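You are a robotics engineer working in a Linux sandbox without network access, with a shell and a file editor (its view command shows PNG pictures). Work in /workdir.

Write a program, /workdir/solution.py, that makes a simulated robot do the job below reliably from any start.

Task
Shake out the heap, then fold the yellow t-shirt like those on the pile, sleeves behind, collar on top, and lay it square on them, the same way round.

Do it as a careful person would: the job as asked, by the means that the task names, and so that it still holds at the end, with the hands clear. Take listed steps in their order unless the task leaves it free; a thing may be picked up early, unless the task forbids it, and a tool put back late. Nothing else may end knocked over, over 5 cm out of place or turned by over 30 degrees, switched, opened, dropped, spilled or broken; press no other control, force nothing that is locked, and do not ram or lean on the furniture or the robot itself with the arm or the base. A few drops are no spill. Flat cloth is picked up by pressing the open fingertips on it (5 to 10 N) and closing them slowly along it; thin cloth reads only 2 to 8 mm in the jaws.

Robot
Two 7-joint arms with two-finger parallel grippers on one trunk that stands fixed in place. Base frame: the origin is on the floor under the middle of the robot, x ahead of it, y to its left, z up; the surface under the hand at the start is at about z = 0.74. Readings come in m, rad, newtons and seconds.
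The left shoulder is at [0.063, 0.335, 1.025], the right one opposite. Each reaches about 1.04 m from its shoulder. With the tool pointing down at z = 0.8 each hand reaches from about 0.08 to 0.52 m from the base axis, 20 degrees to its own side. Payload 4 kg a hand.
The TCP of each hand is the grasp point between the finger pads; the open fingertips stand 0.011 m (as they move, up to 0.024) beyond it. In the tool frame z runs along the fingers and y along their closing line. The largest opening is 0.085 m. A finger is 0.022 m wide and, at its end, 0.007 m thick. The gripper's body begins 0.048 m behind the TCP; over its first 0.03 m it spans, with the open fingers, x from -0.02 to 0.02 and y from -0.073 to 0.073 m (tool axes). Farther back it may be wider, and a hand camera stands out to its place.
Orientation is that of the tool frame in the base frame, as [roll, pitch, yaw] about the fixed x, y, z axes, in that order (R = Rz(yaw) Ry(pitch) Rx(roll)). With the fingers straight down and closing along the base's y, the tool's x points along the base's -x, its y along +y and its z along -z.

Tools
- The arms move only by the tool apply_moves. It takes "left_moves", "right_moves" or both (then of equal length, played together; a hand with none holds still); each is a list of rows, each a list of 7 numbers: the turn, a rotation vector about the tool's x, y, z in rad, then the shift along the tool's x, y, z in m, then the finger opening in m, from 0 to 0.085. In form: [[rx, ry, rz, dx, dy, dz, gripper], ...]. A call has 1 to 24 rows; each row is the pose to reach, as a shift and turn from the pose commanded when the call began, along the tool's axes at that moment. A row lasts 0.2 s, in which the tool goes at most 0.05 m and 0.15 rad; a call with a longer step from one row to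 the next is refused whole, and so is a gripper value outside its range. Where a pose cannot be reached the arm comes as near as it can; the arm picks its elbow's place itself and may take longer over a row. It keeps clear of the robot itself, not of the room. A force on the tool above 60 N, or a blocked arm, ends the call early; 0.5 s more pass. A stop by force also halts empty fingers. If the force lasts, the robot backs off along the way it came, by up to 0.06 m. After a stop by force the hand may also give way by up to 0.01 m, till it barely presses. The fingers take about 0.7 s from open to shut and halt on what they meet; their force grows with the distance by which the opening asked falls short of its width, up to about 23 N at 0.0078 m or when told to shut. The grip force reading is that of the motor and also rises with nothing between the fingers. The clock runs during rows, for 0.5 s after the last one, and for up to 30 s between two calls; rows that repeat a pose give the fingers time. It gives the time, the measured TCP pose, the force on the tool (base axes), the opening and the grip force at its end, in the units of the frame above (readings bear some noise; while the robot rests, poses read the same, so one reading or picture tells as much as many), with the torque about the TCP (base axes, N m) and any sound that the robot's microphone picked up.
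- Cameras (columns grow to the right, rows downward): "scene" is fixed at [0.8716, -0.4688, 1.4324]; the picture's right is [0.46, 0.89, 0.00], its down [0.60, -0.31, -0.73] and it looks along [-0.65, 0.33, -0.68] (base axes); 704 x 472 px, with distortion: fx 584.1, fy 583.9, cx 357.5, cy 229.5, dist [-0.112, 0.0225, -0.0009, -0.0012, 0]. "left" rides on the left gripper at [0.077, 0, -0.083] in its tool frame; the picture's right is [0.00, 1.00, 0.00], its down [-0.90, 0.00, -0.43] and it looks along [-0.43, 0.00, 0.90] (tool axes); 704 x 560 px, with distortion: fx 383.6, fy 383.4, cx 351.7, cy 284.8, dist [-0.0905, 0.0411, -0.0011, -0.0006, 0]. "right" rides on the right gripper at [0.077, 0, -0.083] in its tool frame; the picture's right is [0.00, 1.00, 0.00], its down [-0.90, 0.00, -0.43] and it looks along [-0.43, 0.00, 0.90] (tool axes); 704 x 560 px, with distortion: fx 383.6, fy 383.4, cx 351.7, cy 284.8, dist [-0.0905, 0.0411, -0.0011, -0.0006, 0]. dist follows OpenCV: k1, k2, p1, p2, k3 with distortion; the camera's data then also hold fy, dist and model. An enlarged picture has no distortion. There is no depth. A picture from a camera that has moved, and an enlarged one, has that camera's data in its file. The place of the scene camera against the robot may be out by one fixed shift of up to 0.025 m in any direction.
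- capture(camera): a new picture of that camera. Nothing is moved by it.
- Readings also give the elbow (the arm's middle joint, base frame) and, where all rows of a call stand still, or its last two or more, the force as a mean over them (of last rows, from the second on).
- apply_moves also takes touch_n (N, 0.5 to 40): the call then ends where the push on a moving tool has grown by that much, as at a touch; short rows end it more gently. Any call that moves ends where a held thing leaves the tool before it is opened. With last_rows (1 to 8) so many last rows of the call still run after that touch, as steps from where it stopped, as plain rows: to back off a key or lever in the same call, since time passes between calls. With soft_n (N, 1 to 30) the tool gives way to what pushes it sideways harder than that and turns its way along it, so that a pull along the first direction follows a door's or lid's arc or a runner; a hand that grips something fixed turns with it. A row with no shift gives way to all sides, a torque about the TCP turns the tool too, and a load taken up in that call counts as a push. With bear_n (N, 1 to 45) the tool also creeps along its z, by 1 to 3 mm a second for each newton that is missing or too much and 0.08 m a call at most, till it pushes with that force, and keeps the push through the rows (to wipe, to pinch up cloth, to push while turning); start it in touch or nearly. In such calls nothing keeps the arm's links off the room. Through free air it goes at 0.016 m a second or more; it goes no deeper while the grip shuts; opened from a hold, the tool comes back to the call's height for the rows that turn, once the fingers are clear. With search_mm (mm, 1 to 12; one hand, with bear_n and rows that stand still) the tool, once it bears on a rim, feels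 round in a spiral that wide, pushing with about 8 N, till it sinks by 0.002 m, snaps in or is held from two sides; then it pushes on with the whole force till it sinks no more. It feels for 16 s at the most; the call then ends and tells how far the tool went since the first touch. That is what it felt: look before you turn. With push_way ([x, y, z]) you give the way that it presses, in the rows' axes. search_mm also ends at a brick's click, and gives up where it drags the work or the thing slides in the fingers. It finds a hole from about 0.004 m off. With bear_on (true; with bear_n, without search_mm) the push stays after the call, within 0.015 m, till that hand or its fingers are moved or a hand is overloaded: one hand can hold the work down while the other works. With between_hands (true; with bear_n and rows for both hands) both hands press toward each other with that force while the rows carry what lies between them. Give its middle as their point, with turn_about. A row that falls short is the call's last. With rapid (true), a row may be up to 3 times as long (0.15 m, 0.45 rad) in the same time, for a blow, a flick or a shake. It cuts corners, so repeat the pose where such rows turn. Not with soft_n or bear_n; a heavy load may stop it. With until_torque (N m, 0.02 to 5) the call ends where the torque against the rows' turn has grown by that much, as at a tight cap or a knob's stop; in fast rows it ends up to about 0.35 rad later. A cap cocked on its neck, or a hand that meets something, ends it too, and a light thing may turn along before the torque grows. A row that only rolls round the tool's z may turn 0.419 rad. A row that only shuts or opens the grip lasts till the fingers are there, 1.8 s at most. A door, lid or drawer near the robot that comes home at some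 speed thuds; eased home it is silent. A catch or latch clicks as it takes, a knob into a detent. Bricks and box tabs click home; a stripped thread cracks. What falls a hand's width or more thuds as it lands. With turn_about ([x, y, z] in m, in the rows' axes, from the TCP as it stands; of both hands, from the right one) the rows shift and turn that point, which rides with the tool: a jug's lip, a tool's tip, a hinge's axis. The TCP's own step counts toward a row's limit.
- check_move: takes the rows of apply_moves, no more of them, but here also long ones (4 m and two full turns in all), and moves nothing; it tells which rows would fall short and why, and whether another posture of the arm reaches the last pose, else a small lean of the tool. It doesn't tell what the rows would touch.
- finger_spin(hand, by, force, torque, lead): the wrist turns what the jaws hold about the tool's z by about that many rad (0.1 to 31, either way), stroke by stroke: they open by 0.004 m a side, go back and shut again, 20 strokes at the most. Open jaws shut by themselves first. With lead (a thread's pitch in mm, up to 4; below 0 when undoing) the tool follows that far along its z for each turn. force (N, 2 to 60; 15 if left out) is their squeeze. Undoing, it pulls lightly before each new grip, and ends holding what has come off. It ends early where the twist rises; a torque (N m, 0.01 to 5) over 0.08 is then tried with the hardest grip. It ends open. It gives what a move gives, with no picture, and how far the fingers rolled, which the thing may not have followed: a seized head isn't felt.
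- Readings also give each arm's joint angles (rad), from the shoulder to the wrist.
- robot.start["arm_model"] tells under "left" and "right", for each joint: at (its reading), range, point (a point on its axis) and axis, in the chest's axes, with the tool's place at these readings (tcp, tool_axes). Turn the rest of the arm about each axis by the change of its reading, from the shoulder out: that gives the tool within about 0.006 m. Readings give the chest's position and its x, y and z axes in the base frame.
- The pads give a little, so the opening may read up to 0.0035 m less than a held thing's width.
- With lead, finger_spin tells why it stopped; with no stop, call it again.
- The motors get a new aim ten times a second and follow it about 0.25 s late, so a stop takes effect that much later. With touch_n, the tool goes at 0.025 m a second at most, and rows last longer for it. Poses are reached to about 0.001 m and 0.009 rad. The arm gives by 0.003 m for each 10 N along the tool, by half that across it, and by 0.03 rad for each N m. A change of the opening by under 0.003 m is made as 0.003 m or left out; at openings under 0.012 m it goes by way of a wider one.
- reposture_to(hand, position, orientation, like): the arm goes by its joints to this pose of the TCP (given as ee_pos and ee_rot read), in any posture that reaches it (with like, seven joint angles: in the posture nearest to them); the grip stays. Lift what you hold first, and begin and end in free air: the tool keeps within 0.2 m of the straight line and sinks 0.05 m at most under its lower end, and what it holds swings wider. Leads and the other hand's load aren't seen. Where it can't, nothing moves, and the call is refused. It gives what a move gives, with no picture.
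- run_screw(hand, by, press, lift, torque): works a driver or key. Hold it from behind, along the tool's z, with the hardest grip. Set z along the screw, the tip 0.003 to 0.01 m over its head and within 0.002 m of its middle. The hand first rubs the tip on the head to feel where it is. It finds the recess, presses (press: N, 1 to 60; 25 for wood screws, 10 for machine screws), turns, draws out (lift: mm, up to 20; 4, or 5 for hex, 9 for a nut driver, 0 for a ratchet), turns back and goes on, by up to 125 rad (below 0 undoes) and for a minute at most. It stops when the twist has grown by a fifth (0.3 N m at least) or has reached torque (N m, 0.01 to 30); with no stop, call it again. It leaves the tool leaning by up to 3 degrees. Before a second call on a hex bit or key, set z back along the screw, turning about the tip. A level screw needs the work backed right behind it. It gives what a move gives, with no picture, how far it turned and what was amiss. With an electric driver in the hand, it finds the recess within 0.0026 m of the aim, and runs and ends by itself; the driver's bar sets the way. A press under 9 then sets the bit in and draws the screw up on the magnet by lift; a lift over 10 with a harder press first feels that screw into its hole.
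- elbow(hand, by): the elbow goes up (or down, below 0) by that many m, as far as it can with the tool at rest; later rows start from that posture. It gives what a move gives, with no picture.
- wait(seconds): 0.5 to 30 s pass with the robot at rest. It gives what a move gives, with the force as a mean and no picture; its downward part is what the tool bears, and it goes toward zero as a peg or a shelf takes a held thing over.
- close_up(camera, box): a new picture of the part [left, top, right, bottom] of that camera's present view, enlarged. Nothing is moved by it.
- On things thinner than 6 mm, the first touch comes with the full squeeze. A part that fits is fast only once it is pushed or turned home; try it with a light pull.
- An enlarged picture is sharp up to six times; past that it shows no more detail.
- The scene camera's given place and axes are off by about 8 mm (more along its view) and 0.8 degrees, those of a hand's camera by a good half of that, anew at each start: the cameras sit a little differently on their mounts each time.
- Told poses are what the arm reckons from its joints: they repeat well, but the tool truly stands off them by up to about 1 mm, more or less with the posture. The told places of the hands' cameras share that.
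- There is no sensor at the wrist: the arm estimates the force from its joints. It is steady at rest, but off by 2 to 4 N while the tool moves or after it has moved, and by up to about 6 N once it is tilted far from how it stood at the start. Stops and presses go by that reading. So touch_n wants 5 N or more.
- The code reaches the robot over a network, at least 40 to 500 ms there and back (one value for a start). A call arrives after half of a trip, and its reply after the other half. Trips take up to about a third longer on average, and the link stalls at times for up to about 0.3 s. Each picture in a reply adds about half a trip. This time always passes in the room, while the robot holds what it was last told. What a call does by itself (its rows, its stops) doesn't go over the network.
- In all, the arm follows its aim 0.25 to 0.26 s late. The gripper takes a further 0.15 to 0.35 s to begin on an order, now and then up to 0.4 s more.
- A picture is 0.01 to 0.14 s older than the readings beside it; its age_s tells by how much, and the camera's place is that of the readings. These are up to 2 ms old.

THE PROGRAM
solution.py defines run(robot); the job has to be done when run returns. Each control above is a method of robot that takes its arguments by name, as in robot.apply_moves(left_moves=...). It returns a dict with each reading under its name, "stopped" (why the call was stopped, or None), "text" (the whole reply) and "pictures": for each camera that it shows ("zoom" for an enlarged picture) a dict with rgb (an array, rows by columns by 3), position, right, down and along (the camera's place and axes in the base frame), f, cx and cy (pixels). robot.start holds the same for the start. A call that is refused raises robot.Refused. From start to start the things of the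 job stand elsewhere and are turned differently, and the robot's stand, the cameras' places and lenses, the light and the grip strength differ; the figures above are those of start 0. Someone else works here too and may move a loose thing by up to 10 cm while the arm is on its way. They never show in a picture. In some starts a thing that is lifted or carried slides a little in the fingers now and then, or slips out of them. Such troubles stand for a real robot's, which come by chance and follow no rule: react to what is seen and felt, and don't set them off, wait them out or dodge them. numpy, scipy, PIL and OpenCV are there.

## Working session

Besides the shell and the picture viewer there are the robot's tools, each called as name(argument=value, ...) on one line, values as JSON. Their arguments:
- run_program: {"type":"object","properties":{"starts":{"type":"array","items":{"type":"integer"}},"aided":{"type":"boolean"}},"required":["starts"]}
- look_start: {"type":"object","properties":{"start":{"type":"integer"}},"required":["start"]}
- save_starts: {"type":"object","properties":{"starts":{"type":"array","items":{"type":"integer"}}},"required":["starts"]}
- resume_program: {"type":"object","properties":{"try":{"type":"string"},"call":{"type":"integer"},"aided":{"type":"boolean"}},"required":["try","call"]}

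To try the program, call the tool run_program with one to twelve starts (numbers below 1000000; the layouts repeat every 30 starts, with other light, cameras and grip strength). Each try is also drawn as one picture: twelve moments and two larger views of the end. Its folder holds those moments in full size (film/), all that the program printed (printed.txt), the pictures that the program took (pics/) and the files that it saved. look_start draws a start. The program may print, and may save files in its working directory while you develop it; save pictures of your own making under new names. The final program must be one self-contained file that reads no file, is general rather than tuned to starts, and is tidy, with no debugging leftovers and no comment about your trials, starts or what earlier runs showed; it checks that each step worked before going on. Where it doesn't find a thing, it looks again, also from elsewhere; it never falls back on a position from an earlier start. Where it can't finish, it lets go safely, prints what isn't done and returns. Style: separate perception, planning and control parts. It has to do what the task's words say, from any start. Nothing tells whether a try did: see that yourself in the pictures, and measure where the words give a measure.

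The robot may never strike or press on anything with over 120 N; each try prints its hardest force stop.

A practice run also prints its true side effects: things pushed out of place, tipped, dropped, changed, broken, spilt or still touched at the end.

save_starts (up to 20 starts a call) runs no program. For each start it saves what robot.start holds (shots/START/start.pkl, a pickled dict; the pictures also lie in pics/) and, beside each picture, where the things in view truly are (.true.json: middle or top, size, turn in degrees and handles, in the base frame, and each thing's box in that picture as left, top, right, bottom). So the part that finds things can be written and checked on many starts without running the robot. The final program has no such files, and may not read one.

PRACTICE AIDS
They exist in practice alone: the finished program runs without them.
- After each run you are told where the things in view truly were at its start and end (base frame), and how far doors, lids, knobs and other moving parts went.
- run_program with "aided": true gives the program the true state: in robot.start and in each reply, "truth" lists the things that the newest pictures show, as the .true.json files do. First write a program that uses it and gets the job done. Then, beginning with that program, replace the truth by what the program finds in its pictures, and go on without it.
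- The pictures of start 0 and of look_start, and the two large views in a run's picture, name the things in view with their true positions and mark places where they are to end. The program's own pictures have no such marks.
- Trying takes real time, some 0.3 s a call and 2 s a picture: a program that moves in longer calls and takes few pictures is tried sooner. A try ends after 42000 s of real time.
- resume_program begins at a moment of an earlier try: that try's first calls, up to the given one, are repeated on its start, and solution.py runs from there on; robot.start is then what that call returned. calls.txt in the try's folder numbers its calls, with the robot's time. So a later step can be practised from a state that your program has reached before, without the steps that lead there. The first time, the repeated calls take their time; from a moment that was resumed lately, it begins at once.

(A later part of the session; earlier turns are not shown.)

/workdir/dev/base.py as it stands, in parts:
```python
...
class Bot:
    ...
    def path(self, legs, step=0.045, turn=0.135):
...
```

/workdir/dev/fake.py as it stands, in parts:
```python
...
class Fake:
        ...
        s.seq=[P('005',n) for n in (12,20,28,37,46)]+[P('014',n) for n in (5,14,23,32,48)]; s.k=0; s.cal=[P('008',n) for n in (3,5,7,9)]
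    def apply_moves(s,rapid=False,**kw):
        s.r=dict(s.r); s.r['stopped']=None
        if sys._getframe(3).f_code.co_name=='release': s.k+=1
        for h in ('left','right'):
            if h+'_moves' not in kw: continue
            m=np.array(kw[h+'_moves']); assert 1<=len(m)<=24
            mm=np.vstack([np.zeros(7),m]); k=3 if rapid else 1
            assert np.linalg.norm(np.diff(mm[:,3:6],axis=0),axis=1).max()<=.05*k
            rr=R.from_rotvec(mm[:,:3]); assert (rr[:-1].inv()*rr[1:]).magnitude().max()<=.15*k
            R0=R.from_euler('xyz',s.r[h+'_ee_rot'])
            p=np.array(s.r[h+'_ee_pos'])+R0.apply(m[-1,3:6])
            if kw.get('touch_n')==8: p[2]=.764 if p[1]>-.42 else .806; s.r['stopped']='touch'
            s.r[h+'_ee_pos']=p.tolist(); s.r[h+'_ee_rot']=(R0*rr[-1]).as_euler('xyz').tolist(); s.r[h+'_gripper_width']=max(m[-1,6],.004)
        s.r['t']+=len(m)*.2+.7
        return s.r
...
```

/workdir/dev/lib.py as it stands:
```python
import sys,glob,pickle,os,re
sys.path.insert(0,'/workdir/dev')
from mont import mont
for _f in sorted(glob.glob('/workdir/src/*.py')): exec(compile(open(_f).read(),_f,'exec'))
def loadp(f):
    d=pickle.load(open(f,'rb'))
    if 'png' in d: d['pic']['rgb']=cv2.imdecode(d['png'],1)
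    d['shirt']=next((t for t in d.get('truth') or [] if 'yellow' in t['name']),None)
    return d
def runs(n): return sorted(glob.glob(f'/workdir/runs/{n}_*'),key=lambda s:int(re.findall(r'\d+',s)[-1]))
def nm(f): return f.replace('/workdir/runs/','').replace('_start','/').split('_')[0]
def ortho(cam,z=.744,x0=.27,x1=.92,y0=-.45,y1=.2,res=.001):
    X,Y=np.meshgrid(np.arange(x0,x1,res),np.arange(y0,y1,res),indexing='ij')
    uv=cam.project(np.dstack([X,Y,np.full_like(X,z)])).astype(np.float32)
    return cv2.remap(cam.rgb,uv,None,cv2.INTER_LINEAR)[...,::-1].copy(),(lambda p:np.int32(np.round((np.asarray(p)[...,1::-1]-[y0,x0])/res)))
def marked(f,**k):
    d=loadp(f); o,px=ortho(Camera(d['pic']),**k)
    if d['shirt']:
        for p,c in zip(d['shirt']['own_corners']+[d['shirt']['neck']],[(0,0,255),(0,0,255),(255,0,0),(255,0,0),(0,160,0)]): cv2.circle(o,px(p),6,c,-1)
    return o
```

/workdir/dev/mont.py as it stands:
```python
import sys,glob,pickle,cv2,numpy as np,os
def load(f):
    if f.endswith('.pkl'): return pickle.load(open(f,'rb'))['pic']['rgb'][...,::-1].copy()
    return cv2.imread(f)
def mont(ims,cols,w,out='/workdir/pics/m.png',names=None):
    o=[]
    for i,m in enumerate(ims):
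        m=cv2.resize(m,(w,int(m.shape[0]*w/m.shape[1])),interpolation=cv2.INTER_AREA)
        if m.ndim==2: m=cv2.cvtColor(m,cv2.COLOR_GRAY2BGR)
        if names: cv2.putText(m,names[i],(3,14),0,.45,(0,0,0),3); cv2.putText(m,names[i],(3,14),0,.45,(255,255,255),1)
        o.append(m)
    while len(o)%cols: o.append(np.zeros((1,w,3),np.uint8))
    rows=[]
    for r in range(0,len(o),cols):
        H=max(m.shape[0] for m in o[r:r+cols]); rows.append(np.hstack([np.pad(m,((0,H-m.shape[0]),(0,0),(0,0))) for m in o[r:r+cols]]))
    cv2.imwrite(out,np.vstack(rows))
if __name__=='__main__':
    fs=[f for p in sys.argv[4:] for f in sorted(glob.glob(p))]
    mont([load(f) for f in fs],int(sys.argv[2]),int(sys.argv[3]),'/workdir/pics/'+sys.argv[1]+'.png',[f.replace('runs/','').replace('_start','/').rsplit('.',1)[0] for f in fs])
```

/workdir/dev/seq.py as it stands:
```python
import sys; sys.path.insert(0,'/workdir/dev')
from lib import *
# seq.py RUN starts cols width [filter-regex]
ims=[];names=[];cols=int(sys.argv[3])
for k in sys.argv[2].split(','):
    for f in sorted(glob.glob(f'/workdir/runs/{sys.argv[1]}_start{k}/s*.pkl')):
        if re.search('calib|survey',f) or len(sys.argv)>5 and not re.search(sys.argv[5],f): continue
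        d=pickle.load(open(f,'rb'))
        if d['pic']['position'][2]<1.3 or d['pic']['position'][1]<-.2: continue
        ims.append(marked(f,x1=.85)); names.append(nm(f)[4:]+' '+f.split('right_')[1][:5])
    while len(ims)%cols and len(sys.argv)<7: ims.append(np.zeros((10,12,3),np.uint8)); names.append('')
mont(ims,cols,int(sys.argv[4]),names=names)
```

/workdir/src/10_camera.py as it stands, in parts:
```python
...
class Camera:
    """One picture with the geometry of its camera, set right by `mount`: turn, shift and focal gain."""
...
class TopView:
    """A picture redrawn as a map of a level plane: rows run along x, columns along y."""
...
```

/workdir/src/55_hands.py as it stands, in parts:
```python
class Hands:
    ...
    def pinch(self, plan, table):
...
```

View /workdir/pics/m.png

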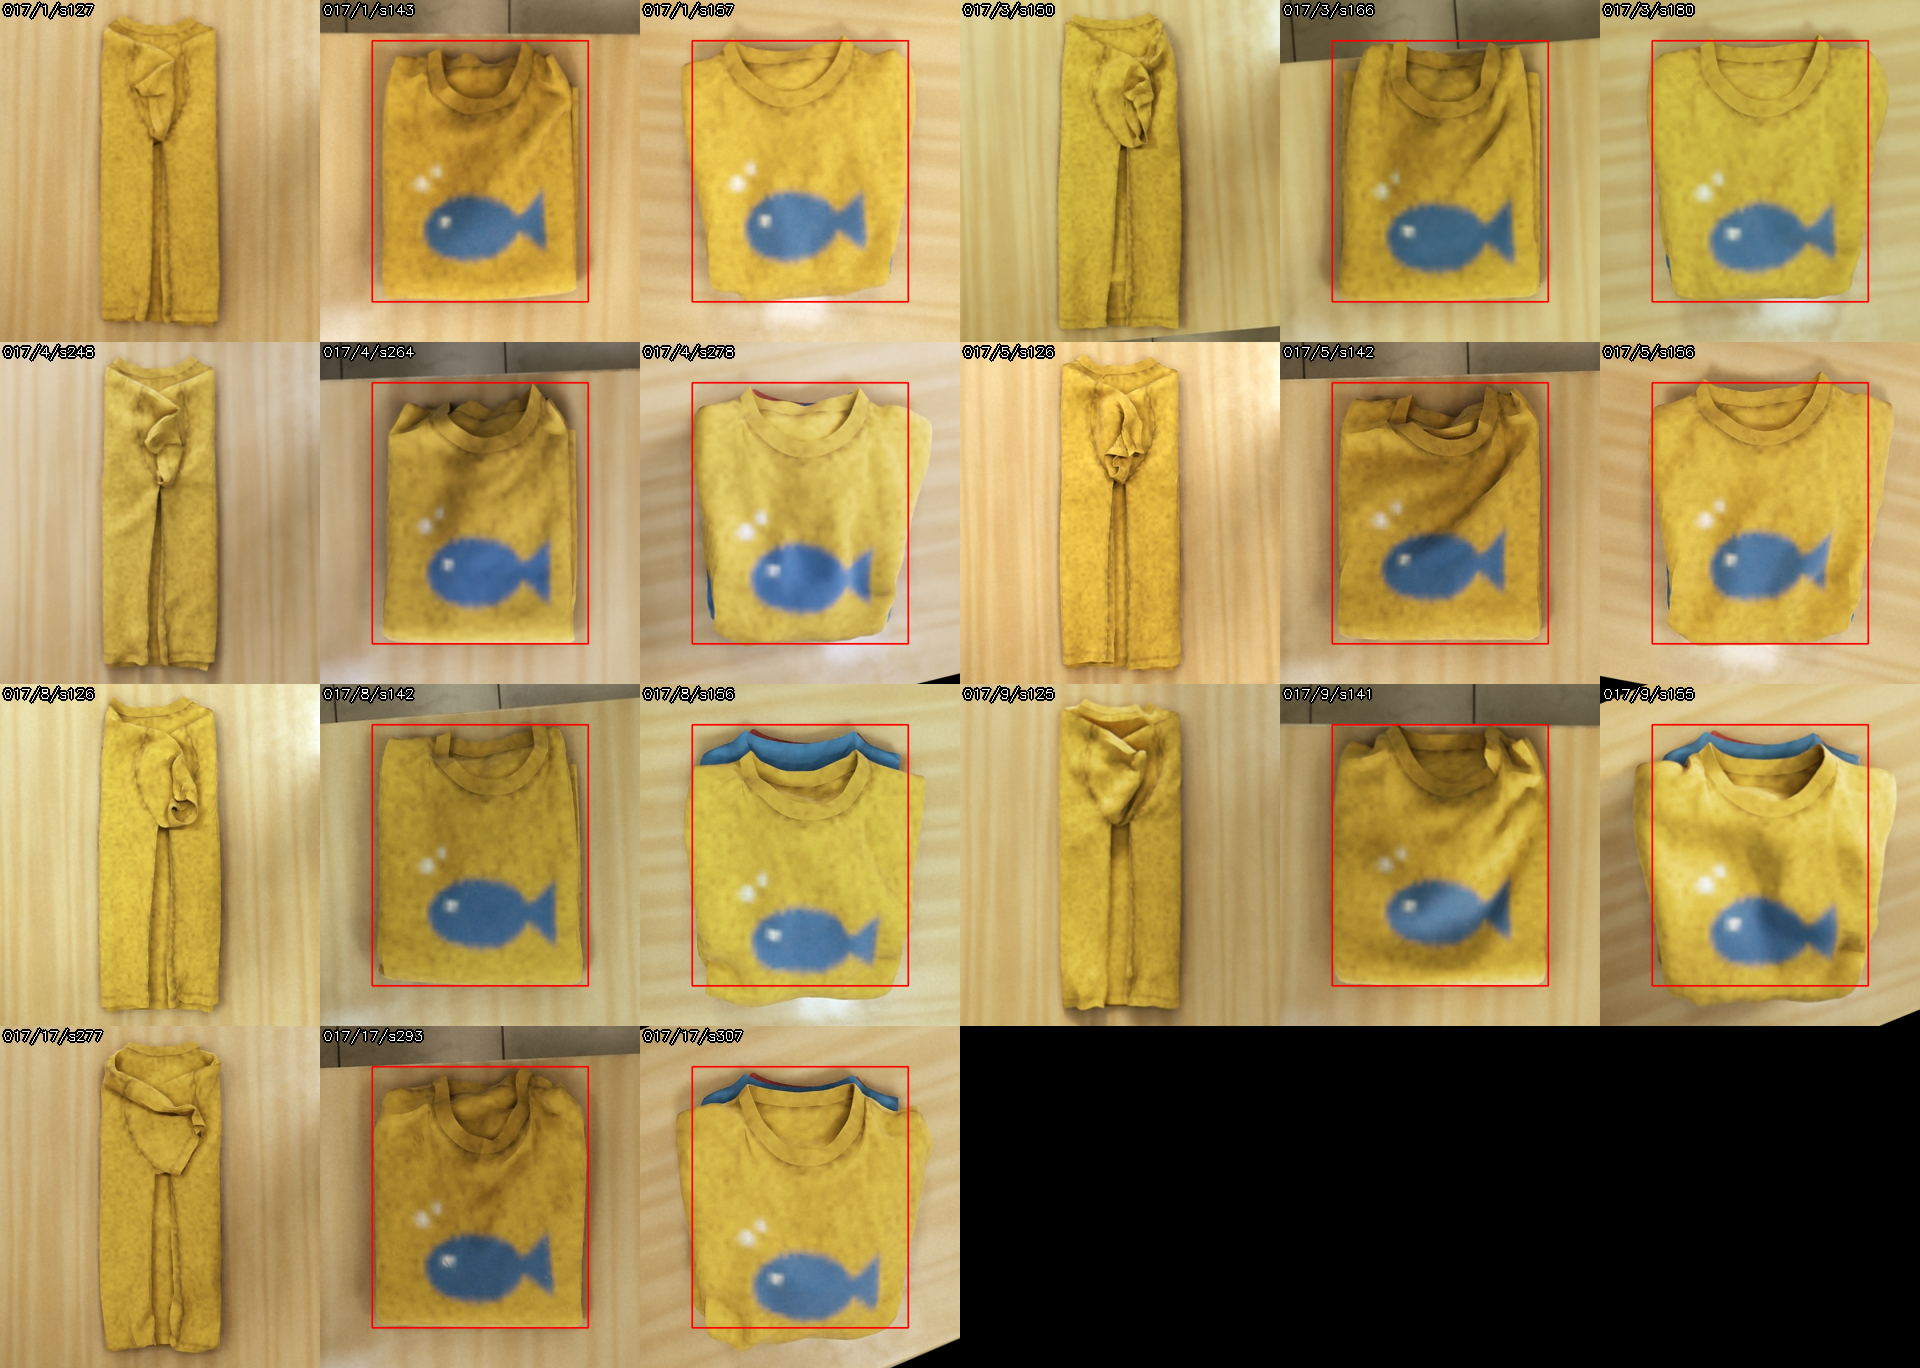

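```bash
cd /workdir; python3 dev/seq.py 017 0,2,7,12 12 160
```

```text
(no output)
```

View /workdir/pics/m.png

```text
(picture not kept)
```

```bash
cd /workdir; for k in 0 1 2 3 4 5 7 8 9 12 13 17; do echo $k $(grep -o "real=[0-9]*" runs/017_start$k/log.txt | tail -1) $(grep ^table runs/017_start$k/log.txt); done; grep -E "SHORT|stopped|out of" runs/017_*/log.txt | grep -v "changed by as much" | sed 's/runs.017_start//; s/.log.txt//; s/ real=[0-9]*//; s/ \[[-0-9., ]\{35,\}\]//g; s/apply_moves//' | grep -E "stopped|out of" | cut -c1-400 | head -30; grep feel runs/017_start0/log.txt | cut -c1-200 | head -8
```

```text
0 real=4129 table 0.7345 [0.29, 0.266] 0.7773 [0.4726, -0.5508] [0.179, 0.2183]
1 real=2604 table 0.7403 [0.2885, 0.152] 0.778 [0.5025, -0.6061] [0.1767, 0.2152]
2 real=3631 table 0.7396 [0.2885, 0.1505] 0.7772 [0.5266, -0.5247] [0.1805, 0.2201]
3 real=2961 table 0.7398 [0.287, 0.1535] 0.7783 [0.5018, -0.5885] [0.1806, 0.2208]
4 real=5188 table 0.7392 [0.29, 0.1475] 0.7773 [0.502, -0.5439] [0.1795, 0.2186]
5 real=2325 table 0.74 [0.2855, 0.1505] 0.7771 [0.4969, -0.5885] [0.1796, 0.2202]
7 real=8016 table 0.7395 [0.2795, 0.263] 0.7769 [0.4968, -0.6086] [0.1778, 0.218]
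8 real=2625 table 0.7396 [0.287, 0.1505] 0.7774 [0.5336, -0.6051] [0.1814, 0.2208]
9 real=2311 table 0.7397 [0.287, 0.1475] 0.7776 [0.5307, -0.5864] [0.1797, 0.2195]
12 real=5600 table 0.7402 [0.2885, 0.1535] 0.7775 [0.5019, -0.5465] [0.1819, 0.2214]
13 real=5621 table 0.7341 [0.2885, 0.272] 0.7766 [0.5343, -0.5482] [0.179, 0.2179]
17 real=5304 table 0.7399 [0.29, 0.1505] 0.7778 [0.4871, -0.6117] [0.1796, 0.2195]
0:#23  travel t=51.7 rows=13 r[0.593, 0.153, 0.888] F1.1 w0.0853 sw39 SHORT 0.017  right hand out of reach, approached as far as the arm can: row 13 (row 13: joint 4 at its end (1 is at the shoulder); short by 0.017 m and 0.017 rad)
0:#26  feel t=61.5 rows=4 r[0.595, 0.161, 0.846] F0.9 w0.0 sw44 SHORT 0.028  right hand out of reach, approached as far as the arm can: row 4 (row 4: joint 4 at its end (1 is at the shoulder); short by 0.029 m and 0.0 rad)
0:#55  feel t=132.1 rows=3 r[0.597, 0.152, 0.863] F0.7 w0.0 sw-53 SHORT 0.011  right hand out of reach, approached as far as the arm can: row 3 (row 3: joint 4 at its end (1 is at the shoulder); short by 0.01 m and 0.0 rad)
0:#220  travel t=650.8 rows=14 l[0.712, 0.035, 0.849] F1.0 w0.0284 sw51 SHORT 0.008  left hand out of reach, approached as far as the arm can: row 14 (row 14: joint 4 at its end (1 is at the shoulder); short by 0.008 m and 0.035 rad)
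1:#45  travel t=116.7 rows=13 r[0.74, -0.08, 0.858] F-0.4 w0.0851 sw44 SHORT 0.008  right hand out of reach, approached as far as the arm can: row 13 (row 13: joint 4 at its end (1 is at the shoulder); short by 0.007 m and 0.017 rad)
1:#72  travel t=216.3 rows=16 l[0.659, -0.104, 0.855] F0.6 w0.0284 sw53 SHORT 0.010  left hand out of reach, approached as far as the arm can: row 16 (row 16: joint 4 at its end (1 is at the shoulder); short by 0.01 m and 0.035 rad)
12:#93  travel t=270.4 rows=16 l[0.657, -0.104, 0.854] F-0.7 w0.0284 sw69 SHORT 0.011  left hand out of reach, approached as far as the arm can: row 16 (row 16: joint 4 at its end (1 is at the shoulder); short by 0.011 m and 0.035 rad)
12:#108  travel t=326.1 rows=19 l[0.723, -0.115, 0.856] F0.2 w0.0284 sw55 SHORT 0.008  left hand out of reach, approached as far as the arm can: row 19 (row 19: joint 4 at its end (1 is at the shoulder); short by 0.007 m and 0.017 rad)
12:#119  travel t=364.6 rows=19 l[0.72, -0.117, 0.855] F0.3 w0.0284 sw53 SHORT 0.007  left hand out of reach, approached as far as the arm can: row 19 (row 19: joint 4 at its end (1 is at the shoulder); short by 0.007 m and 0.017 rad)
12:#191  travel t=596.9 rows=13 r[0.766, -0.171, 0.858] F-0.9 w0.0852 sw46  right hand out of reach, approached as far as the arm can: row 13 (row 13: joint 4 at its end (1 is at the shoulder); short by 0.006 m and 0.017 rad)
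12:#259  travel t=828.9 rows=12 r[0.753, -0.242, 0.858] F-1.6 w0.0852 sw31  right hand out of reach, approached as far as the arm can: row 12 (row 12: joint 4 at its end (1 is at the shoulder); short by 0.007 m and 0.017 rad)
12:#293  travel t=936.5 rows=12 r[0.725, -0.122, 0.86] F-1.2 w0.0848 sw37 SHORT 0.009  right hand out of reach, approached as far as the arm can: row 12 (row 12: joint 4 at its end (1 is at the shoulder); short by 0.009 m and 0.017 rad)
13:#23  travel t=61.9 rows=13 r[0.59, 0.155, 0.88] F-0.3 w0.0851 sw31 SHORT 0.010  right hand out of reach, approached as far as the arm can: row 13 (row 13: joint 4 at its end (1 is at the shoulder); short by 0.01 m and 0.017 rad)
13:#26  feel t=70.1 rows=3 r[0.594, 0.158, 0.856] F-0.3 w0.0 sw44 SHORT 0.019  right hand out of reach, approached as far as the arm can: row 3 (row 3: joint 4 at its end (1 is at the shoulder); short by 0.019 m and 0.0 rad)
17:#201  travel t=614.5 rows=17 l[0.661, -0.123, 0.858] F-1.2 w0.0279 sw53 SHORT 0.010  left hand out of reach, approached as far as the arm can: row 17 (row 17: joint 4 at its end (1 is at the shoulder); short by 0.011 m and 0.035 rad)
17:#216  travel t=674.5 rows=18 l[0.713, -0.111, 0.859] F-0.3 w0.0275 sw66 SHORT 0.009  left hand out of reach, approached as far as the arm can: row 18 (row 18: joint 4 at its end (1 is at the shoulder); short by 0.008 m and 0.035 rad)
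17:#227  travel t=717.8 rows=18 l[0.71, -0.107, 0.857] F0.7 w0.0279 sw51 SHORT 0.010  left hand out of reach, approached as far as the arm can: row 18 (row 18: joint 4 at its end (1 is at the shoulder); short by 0.01 m and 0.035 rad)
17:#266  travel t=843.3 rows=13 l[0.709, 0.079, 0.854] F-0.5 w0.0275 sw58 r[0.775, -0.23, 0.857] F-0.6 w0.0853 sw52 SHORT 0.008  left hand out of reach, approached as far as the arm can: row 13 (row 13: joint 4 at its end (1 is at the shoulder); short by 0.005 m and 0.017 rad) right hand out of reach, approached as far as the arm can: row 13 (row 13: joint 4 at its end (1 is at the shoulder); shor
2:#45  travel t=115.2 rows=13 r[0.727, -0.097, 0.863] F-1.8 w0.0851 sw49 SHORT 0.011  right hand out of reach, approached as far as the arm can: row 13 (row 13: joint 4 at its end (1 is at the shoulder); short by 0.011 m and 0.035 rad)
2:#93  travel t=263.7 rows=13 r[0.761, -0.138, 0.859] F0.0 w0.0851 sw43 SHORT 0.007  right hand out of reach, approached as far as the arm can: row 13 (row 13: joint 4 at its end (1 is at the shoulder); short by 0.007 m and 0.017 rad)
2:#164  travel t=490.5 rows=13 r[0.714, -0.096, 0.864] F-0.2 w0.0851 sw44 SHORT 0.011  right hand out of reach, approached as far as the arm can: row 13 (row 13: joint 4 at its end (1 is at the shoulder); short by 0.011 m and 0.035 rad)
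3:#68  travel t=192.0 rows=13 r[0.771, -0.212, 0.858] F1.2 w0.0849 sw46  right hand out of reach, approached as far as the arm can: row 13 (row 13: joint 4 at its end (1 is at the shoulder); short by 0.006 m and 0.017 rad)
4:#71  travel t=196.9 rows=15 l[0.648, -0.095, 0.852] F-1.4 w0.0281 sw51 SHORT 0.010  left hand out of reach, approached as far as the arm can: row 15 (row 15: joint 4 at its end (1 is at the shoulder); short by 0.01 m and 0.035 rad)
4:#194  travel t=597.8 rows=15 l[0.653, -0.089, 0.852] F-0.5 w0.0285 sw43 SHORT 0.010  left hand out of reach, approached as far as the arm can: row 15 (row 15: joint 4 at its end (1 is at the shoulder); short by 0.01 m and 0.035 rad)
4:#237  travel t=740.5 rows=13 l[0.714, 0.078, 0.854] F-0.5 w0.0281 sw45 r[0.744, -0.222, 0.856] F-0.4 w0.0851 sw41  left hand out of reach, approached as far as the arm can: row 13 (row 13: joint 4 at its end (1 is at the shoulder); short by 0.007 m and 0.017 rad) right hand out of reach, approached as far as the arm can: row 13 (row 13: joint 4 at its end (1 is at the shoulder); short by 0.006 m
5:#71  travel t=196.8 rows=16 l[0.652, -0.104, 0.854] F-1.0 w0.028 sw47 SHORT 0.010  left hand out of reach, approached as far as the arm can: row 16 (row 16: joint 4 at its end (1 is at the shoulder); short by 0.01 m and 0.035 rad)
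7:#428  follow t=1287.4 rows=16 l[0.695, 0.119, 0.846] F-0.1 w0.0 sw5 SHORT 0.488 r[0.417, 0.106, 0.848] F0.1 w0.004 sw4 SHORT 0.485 stopped in row 3 (left hand): the held thing left the tool; the commanded pose is now the measured one
8:#71  travel t=198.8 rows=15 l[0.638, -0.062, 0.855] F0.2 w0.0279 sw51 SHORT 0.010  left hand out of reach, approached as far as the arm can: row 15 (row 15: joint 4 at its end (1 is at the shoulder); short by 0.01 m and 0.035 rad)
8:#89  travel t=256.3 rows=12 r[0.749, -0.225, 0.856] F0.4 w0.0852 sw29  right hand out of reach, approached as far as the arm can: row 12 (row 12: joint 4 at its end (1 is at the shoulder); short by 0.006 m and 0.017 rad)
8:#115  travel t=344.1 rows=13 r[0.746, -0.225, 0.858] F3.1 w0.0852 sw64 SHORT 0.008  right hand out of reach, approached as far as the arm can: row 13 (row 13: joint 4 at its end (1 is at the shoulder); short by 0.007 m and 0.017 rad)
#24 apply_moves feel t=53.4 real=49 rows=5 r[0.596, 0.163, 0.794] F0.8 w0.0 sw15 
#25 apply_moves feel t=57.7 real=53 rows=18 r[0.596, 0.164, 0.726] F5.3 w0.0 sw11 
#26 apply_moves feel t=61.5 real=56 rows=4 r[0.595, 0.161, 0.846] F0.9 w0.0 sw44 SHORT 0.028 [0.742, 1.377, 0.054, 0.031, -0.054, 1.723, -0.744]  right hand out of reach, approached as far as the arm 
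#28 apply_moves feel t=67.9 real=61 rows=5 r[0.473, -0.551, 0.844] F-1.0 w0.0 sw1 
#29 apply_moves feel t=71.3 real=65 rows=18 r[0.473, -0.551, 0.801] F6.1 w0.0 sw1 SHORT 0.027 [-0.485, 0.684, 0.012, 1.759, -0.012, 0.698, 0.504] stopped in row 14 (right hand): the force on the tool 
#30 apply_moves feel t=72.5 real=67 rows=3 r[0.472, -0.551, 0.922] F-0.2 w0.0 sw1 
#53 apply_moves feel t=127.5 real=116 rows=5 r[0.597, 0.154, 0.794] F1.8 w0.0 sw-97 
#54 apply_moves feel t=130.5 real=119 rows=18 r[0.596, 0.156, 0.758] F2.7 w0.0 sw-96 SHORT 0.035 [0.915, 1.513, 1.695, 0.382, -1.669, 1.67, -0.529] stopped in row 12 (right hand): the force on the too
```

```bash
cd /workdir; python3 dev/seq.py 017 1,3,4,5,8,9,13,17 12 160 . nopad; grep ^carry runs/017_*/log.txt; for k in 12 17 4; do echo $k $(grep -E "^hem|close_up" runs/017_start$k/log.txt | grep -B1 ^hem | grep -v "^--" | awk '{if($1=="hem")printf "%s/%s; ",$2,$3; else printf "%s ",$1}'); done
```

```text
runs/017_start1/log.txt:carry [[0.0567, -0.0788], [-0.0567, -0.0836]] 0.1929 0.1833 0.0 1.0311
runs/017_start17/log.txt:carry [[0.0621, -0.0856], [-0.0632, -0.0835]] 0.1983 0.1449 -0.0137 1.0742
runs/017_start3/log.txt:carry [[0.0589, -0.0809], [-0.06, -0.0848]] 0.1962 0.1864 0.0 1.0374
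runs/017_start4/log.txt:carry [[0.0554, -0.0852], [-0.0563, -0.083]] 0.1965 0.1866 0.0 1.0127
runs/017_start5/log.txt:carry [[0.0598, -0.0802], [-0.0611, -0.0796]] 0.1901 0.1806 0.0 0.9915
runs/017_start8/log.txt:carry [[0.061, -0.0858], [-0.0595, -0.0811]] 0.1978 0.1446 -0.0137 1.0668
runs/017_start9/log.txt:carry [[0.0656, -0.0794], [-0.0635, -0.0814]] 0.1937 0.1416 -0.0134 1.0743
12 #33 0.0603/0.0366; #91 0.0283/0.0931; #106 0.024/0.1362; #132 0.0275/0.1056; 0.0275/0.1056; #179 0.0364/0.054; 0.0364/0.054; #226 0.0289/0.0738; #240 0.0252/0.1054; #254 0.0076/0.1307; #257 0.0076/0.1307; #270 0.0316/0.0806; 0.0316/0.0806; #318 0.0329/0.0633;
17 #33 None/0.0294; #88 0.0256/0.1113; #102 0.0258/0.0987; #116 0.0225/0.1114; 0.0225/0.1114; #163 0.0408/0.0682; 0.0408/0.0682; #199 0.0269/0.0889; #214 0.0214/0.1253; #236 0.017/0.1272; #239 0.017/0.1272;
4 #33 None/0.0277; #69 0.0276/0.0947; #84 0.0182/0.116; #98 0.0188/0.0947; 0.0188/0.0947; #145 0.0451/0.0661; 0.0451/0.0661; #192 0.0362/0.08; #207 0.0153/0.118; #210 0.0153/0.118;
```

View /workdir/pics/m.png

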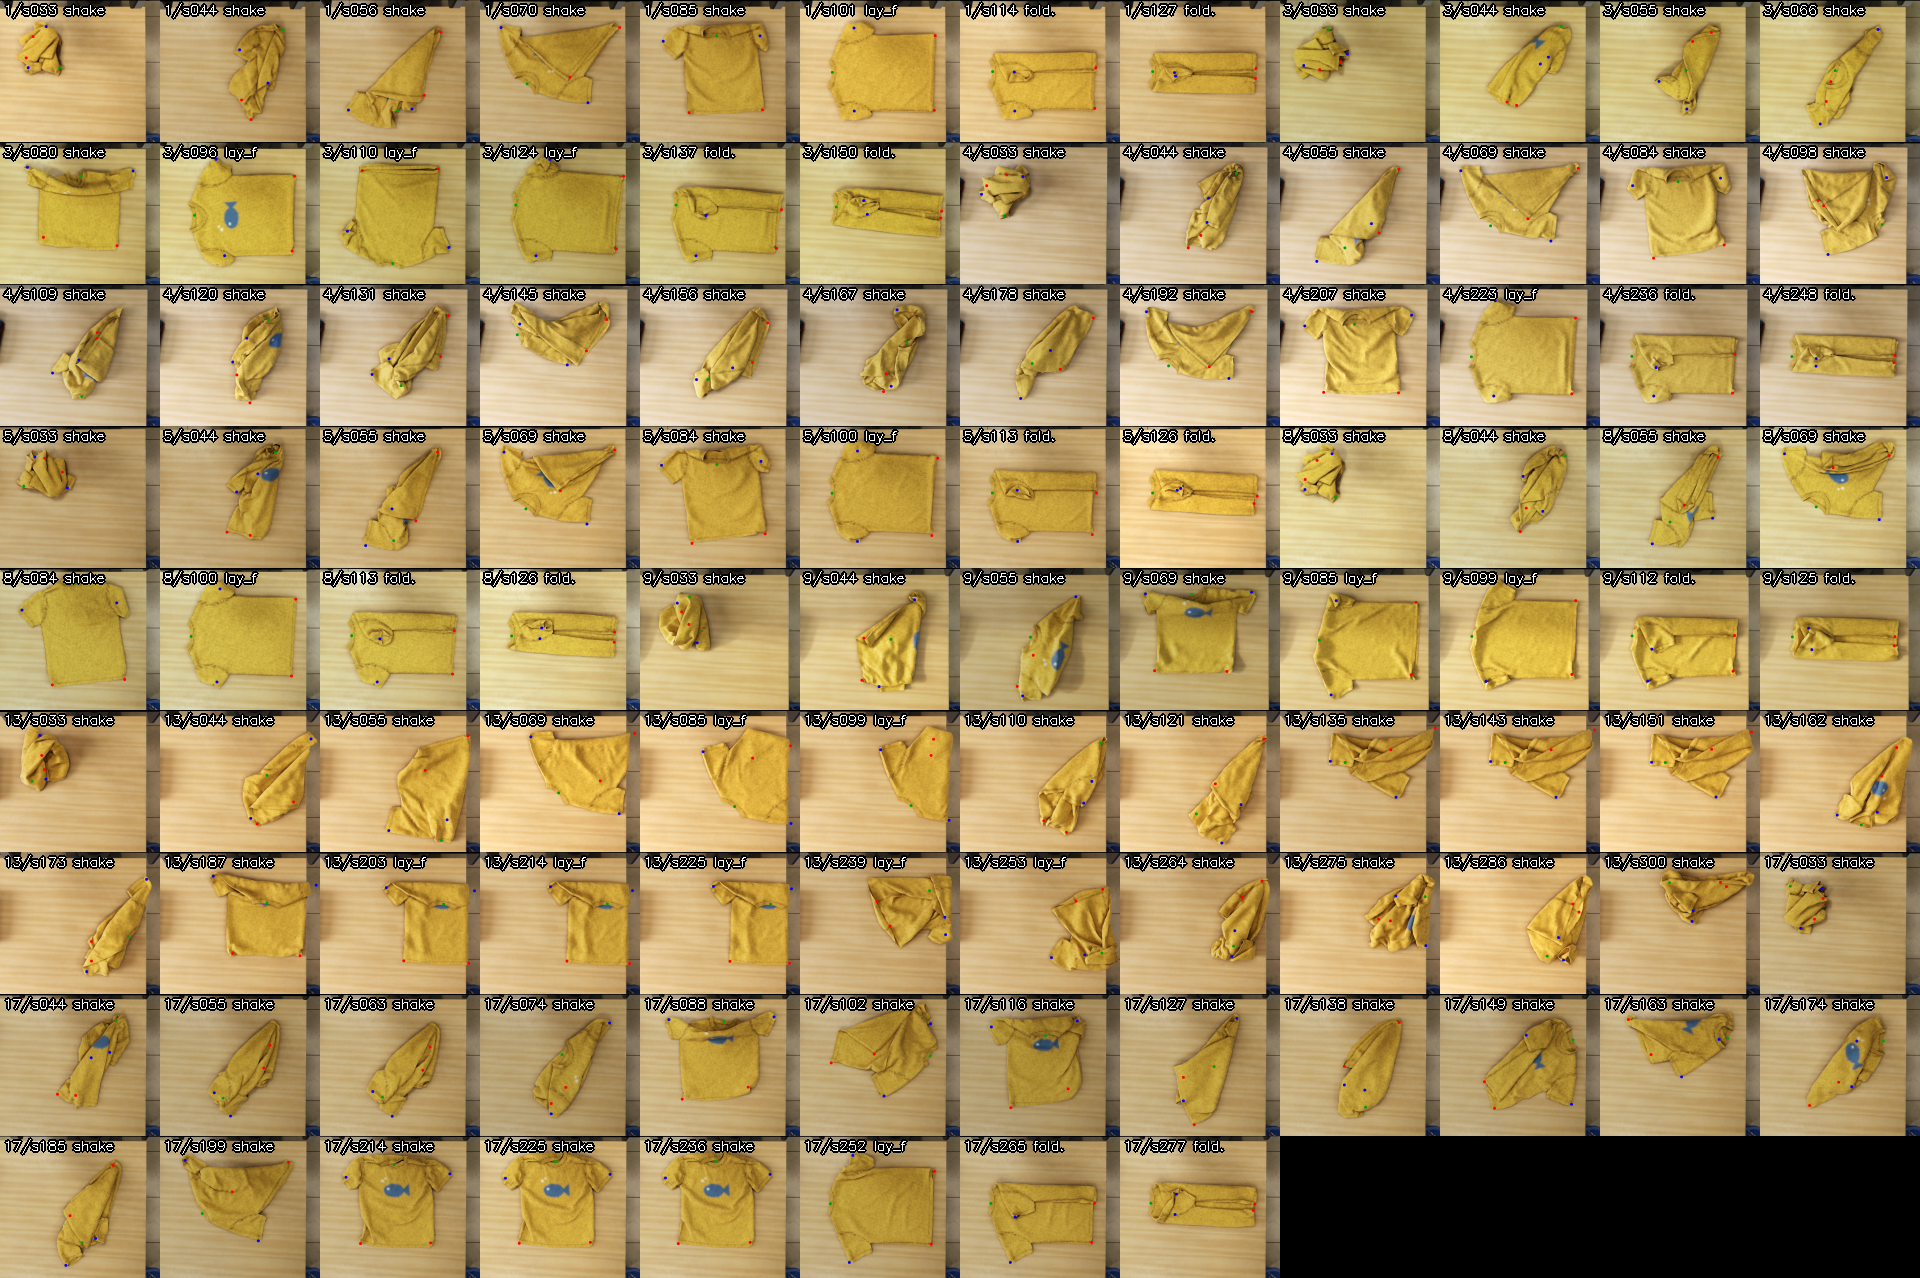

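```bash
cd /workdir; sed -n '/^#258 /,/^#268 /p' runs/017_start12/log.txt | cut -c1-200; echo; sed -n '/^#143 /,/^#156 /p' runs/017_start8/log.txt | cut -c1-170; grep -h -c "pinch.*changed by" runs/017_*/log.txt | tr '\n' ' '; grep -E "left the tool|blocked" runs/017_*/log.txt | cut -c1-200 | sed 's/ SHORT.*stopped/ /'; cat > /tmp/a.py <<'E'
import sys; sys.path.insert(0,'/workdir/dev')
from lib import *
for r in runs('017'):
    f=sorted(glob.glob(r+'/s*_survey.pkl'))[0]
    v=TopView(Camera(loadp(f)['pic']),.74)
    row,col=((np.array([.5,-.1])-v.ORIGIN)/v.CELL).astype(int)
    L=np.log(v.rgb[...,0]+6.)
    out=[]
    for p in (np.median(L[row::-1,col-100:col+130],1),np.median(L[row-100:row+150,col:],0)):
        drop=np.convolve(p,np.repeat([-.2,.2],5),'valid'); first=np.argmax(drop>.15); k=first+drop[first:first+10].argmax()
        out+=[(k+5)*v.CELL,drop[k],drop[:k-12].max()]
    print(nm(f),np.round(out,3))
E
python3 /tmp/a.py
```

```text
#258 reposture_to travel t=824.7 real=4193 rows= l[0.733, 0.043, 0.853] F-0.8 w0.0281 sw21 
#259 apply_moves travel t=828.9 real=4198 rows=12 r[0.753, -0.242, 0.858] F-1.6 w0.0852 sw31  right hand out of reach, approached as far as the arm can: row 12 (row 12: joint 4 at its end (1 is at the
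#260 apply_moves pinch t=830.8 real=4199 rows=3 l[0.734, 0.044, 0.814] F1.1 w0.0308 sw-19 r[0.753, -0.241, 0.819] F-2.3 w0.0296 sw-12 
#261 apply_moves pinch t=833.7 real=4226 rows=11 l[0.733, 0.043, 0.766] F3.8 w0.0308 sw-21 
#262 apply_moves pinch t=836.6 real=4276 rows=11 r[0.753, -0.241, 0.768] F0.7 w0.0296 sw-14 
#263 apply_moves pinch t=839.5 real=4319 rows=6 l[0.728, 0.042, 0.768] F2.6 w0.0015 sw-22 r[0.747, -0.241, 0.769] F1.5 w0.0015 sw-15 
#264 apply_moves follow t=844.0 real=4389 rows=19 l[0.399, -0.319, 1.202] F-1.8 w0.0015 sw-27 r[0.678, -0.354, 1.205] F-1.9 w0.0012 sw2 SHORT 0.008 [-0.216, 0.545, 0.007, 0.719, -0.367, 1.559, 0.136] 
#265 apply_moves follow t=848.6 real=4448 rows=19 l[0.719, 0.041, 0.768] F3.3 w0.0015 sw-22 r[0.739, -0.242, 0.771] F5.3 w0.0012 sw-16 SHORT 0.008 [0.204, 1.269, 0.349, 0.548, -0.34, 1.431, -1.497] 
#266 apply_moves release t=853.1 real=4517 rows=7 l[0.72, 0.047, 0.854] F-0.8 w0.0275 sw-20 r[0.742, -0.242, 0.859] F-1.6 w0.0284 sw-13 
#267 reposture_to travel t=857.4 real=4521 rows= l[0.481, 0.3, 0.98] F-0.6 w0.0275 sw1 
#268 reposture_to travel t=861.3 real=4524 rows= r[0.45, -0.13, 1.3] F-0.2 w0.0284 sw2 

#143 reposture_to travel t=426.9 real=2070 rows= r[0.622, -0.094, 0.858] F0.0 w0.0852 sw2 
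#144 reposture_to travel t=430.1 real=2073 rows= l[0.462, -0.076, 0.859] F0.1 w0.0279 sw1 
#145 apply_moves pinch t=431.4 real=2074 rows=3 l[0.462, -0.076, 0.819] F2.0 w0.0459 sw1 r[0.623, -0.093, 0.819] F1.3 w0.0465 sw3 
#146 apply_moves pinch t=434.3 real=2088 rows=11 r[0.623, -0.093, 0.77] F2.8 w0.0465 sw3 
#147 apply_moves pinch t=437.2 real=2125 rows=11 l[0.462, -0.076, 0.77] F5.2 w0.0459 sw1 
#148 apply_moves pinch t=439.6 real=2167 rows=6 l[0.47, -0.071, 0.768] F8.0 w0.006 sw-0 r[0.618, -0.086, 0.768] F9.8 w0.0069 sw3 
#149 apply_moves follow t=445.2 real=2265 rows=24 l[0.526, -0.247, 1.043] F-0.3 w0.0048 sw-7 r[0.616, -0.355, 1.048] F1.2 w0.0048 sw-15 
#150 apply_moves follow t=449.8 real=2449 rows=11 l[0.595, -0.531, 1.026] F-0.8 w0.0048 sw74 r[0.579, -0.678, 1.042] F1.8 w0.0048 sw-22 
#151 apply_moves follow t=453.9 real=2590 rows=13 l[0.44, -0.516, 0.81] F4.3 w0.0045 sw64 r[0.415, -0.657, 0.811] F5.6 w0.0048 sw-7 
#152 apply_moves release t=456.8 real=2617 rows=7 l[0.406, -0.482, 0.893] F-0.2 w0.0276 sw58 r[0.374, -0.669, 0.898] F1.6 w0.0276 sw-7 
#153 reposture_to travel t=461.8 real=2621 rows= l[0.48, 0.3, 0.98] F-0.1 w0.0276 sw2 
#154 reposture_to travel t=464.6 real=2623 rows= r[0.513, -0.603, 1.08] F1.0 w0.0276 sw2 
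#155 apply_moves stand t=466.0 real=2624 rows=1 r[0.513, -0.603, 1.08] F1.5 w0.0852 sw2 
#156 close_up stack t=None real=2625 [0.828, [[0.58, -0.599, 0.785], [0.571, -0.649, 0.787], [0.535, -0.607, 0.788], [0.554, -0.637, 0.803]], 0.26, [0.605, -0.617, 0.783]
6 0 0 7 0 0 0 0 0 0 0 0 runs/017_start7/log.txt:#428 apply_moves follow t=1287.4 real=7618 rows=16 l[0.695, 0.119, 0.846] F-0.1 w0.0 sw5 SHORT 0.488 [0.134, 0.883, -0.08, 1.225, -0.347, 0.834, -0.003] r[0.417, 0.106, 0.848] 
017/0/s016 [0.212 0.636 0.04  0.25  0.47  0.014]
017/1/s016 [0.206 1.27  0.027 0.243 0.364 0.012]
017/2/s016 [0.206 1.416 0.031 0.25  0.383 0.008]
017/3/s016 [0.206 1.451 0.03  0.243 0.401 0.012]
017/4/s016 [0.212 1.457 0.05  0.249 0.475 0.01 ]
017/5/s016 [0.225 2.057 0.034 0.244 0.393 0.009]
017/7/s016 [0.213 1.29  0.043 0.254 0.419 0.006]
017/8/s016 [0.216 1.193 0.034 0.246 0.269 0.007]
017/9/s016 [0.204 1.197 0.041 0.256 0.431 0.007]
017/12/s016 [0.207 1.456 0.03  0.254 0.361 0.014]
017/13/s016 [0.207 1.228 0.054 0.246 0.422 0.01 ]
017/17/s016 [0.212 1.334 0.03  0.246 0.361 0.009]
```

```bash
cd /workdir; for k in 1 3 4 5 8 9 17; do echo $k $(grep "close_up \(stack\|fold\)" runs/017_start$k/log.txt | grep -o "\[0\.[0-9]*, \[\[" | tr -d '[,' | tr '\n' ' '); done; ls runs/017_start8/film | head -20; python3 -c "
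import cv2; print(cv2.imread('runs/017_start8/film.png').shape)"; grep -h "pinch.*rows=6" runs/017_*/log.txt | grep -o " w0\.[0-9]*" | sort | uniq -c | head -12 | tr '\n' ' '; echo; grep -h "follow" runs/017_*/log.txt | grep -o " w0\.[0-9]*" | sort | uniq -c | head -12 | tr '\n' ' '
```

```text
1 0.775 0.784 0.782 0.819
3 0.777 0.777 0.779 0.818
4 0.77 0.781 0.779 0.819
5 0.775 0.782 0.784 0.82
8 0.776 0.783 0.778 0.828
9 0.766 0.777 0.776 0.818
17 0.77 0.782 0.782 0.821
00_0s.png
01_26s.png
02_47s.png
03_72s.png
04_100s.png
05_125s.png
06_152s.png
07_194s.png
08_252s.png
09_322s.png
10_378s.png
11_466s.png
(1000, 1280, 3)
      8  w0.0       1  w0.0004       1  w0.0008       2  w0.0012       4  w0.0015       2  w0.0016       1  w0.0017       3  w0.0019      11  w0.002       3  w0.0022      14  w0.0023      33  w0.0024 
      4  w0.0       2  w0.0012      12  w0.0015       4  w0.0016       4  w0.0017       9  w0.0019      32  w0.002       6  w0.0021      13  w0.0022      40  w0.0023      80  w0.0024      44  w0.0027 
```

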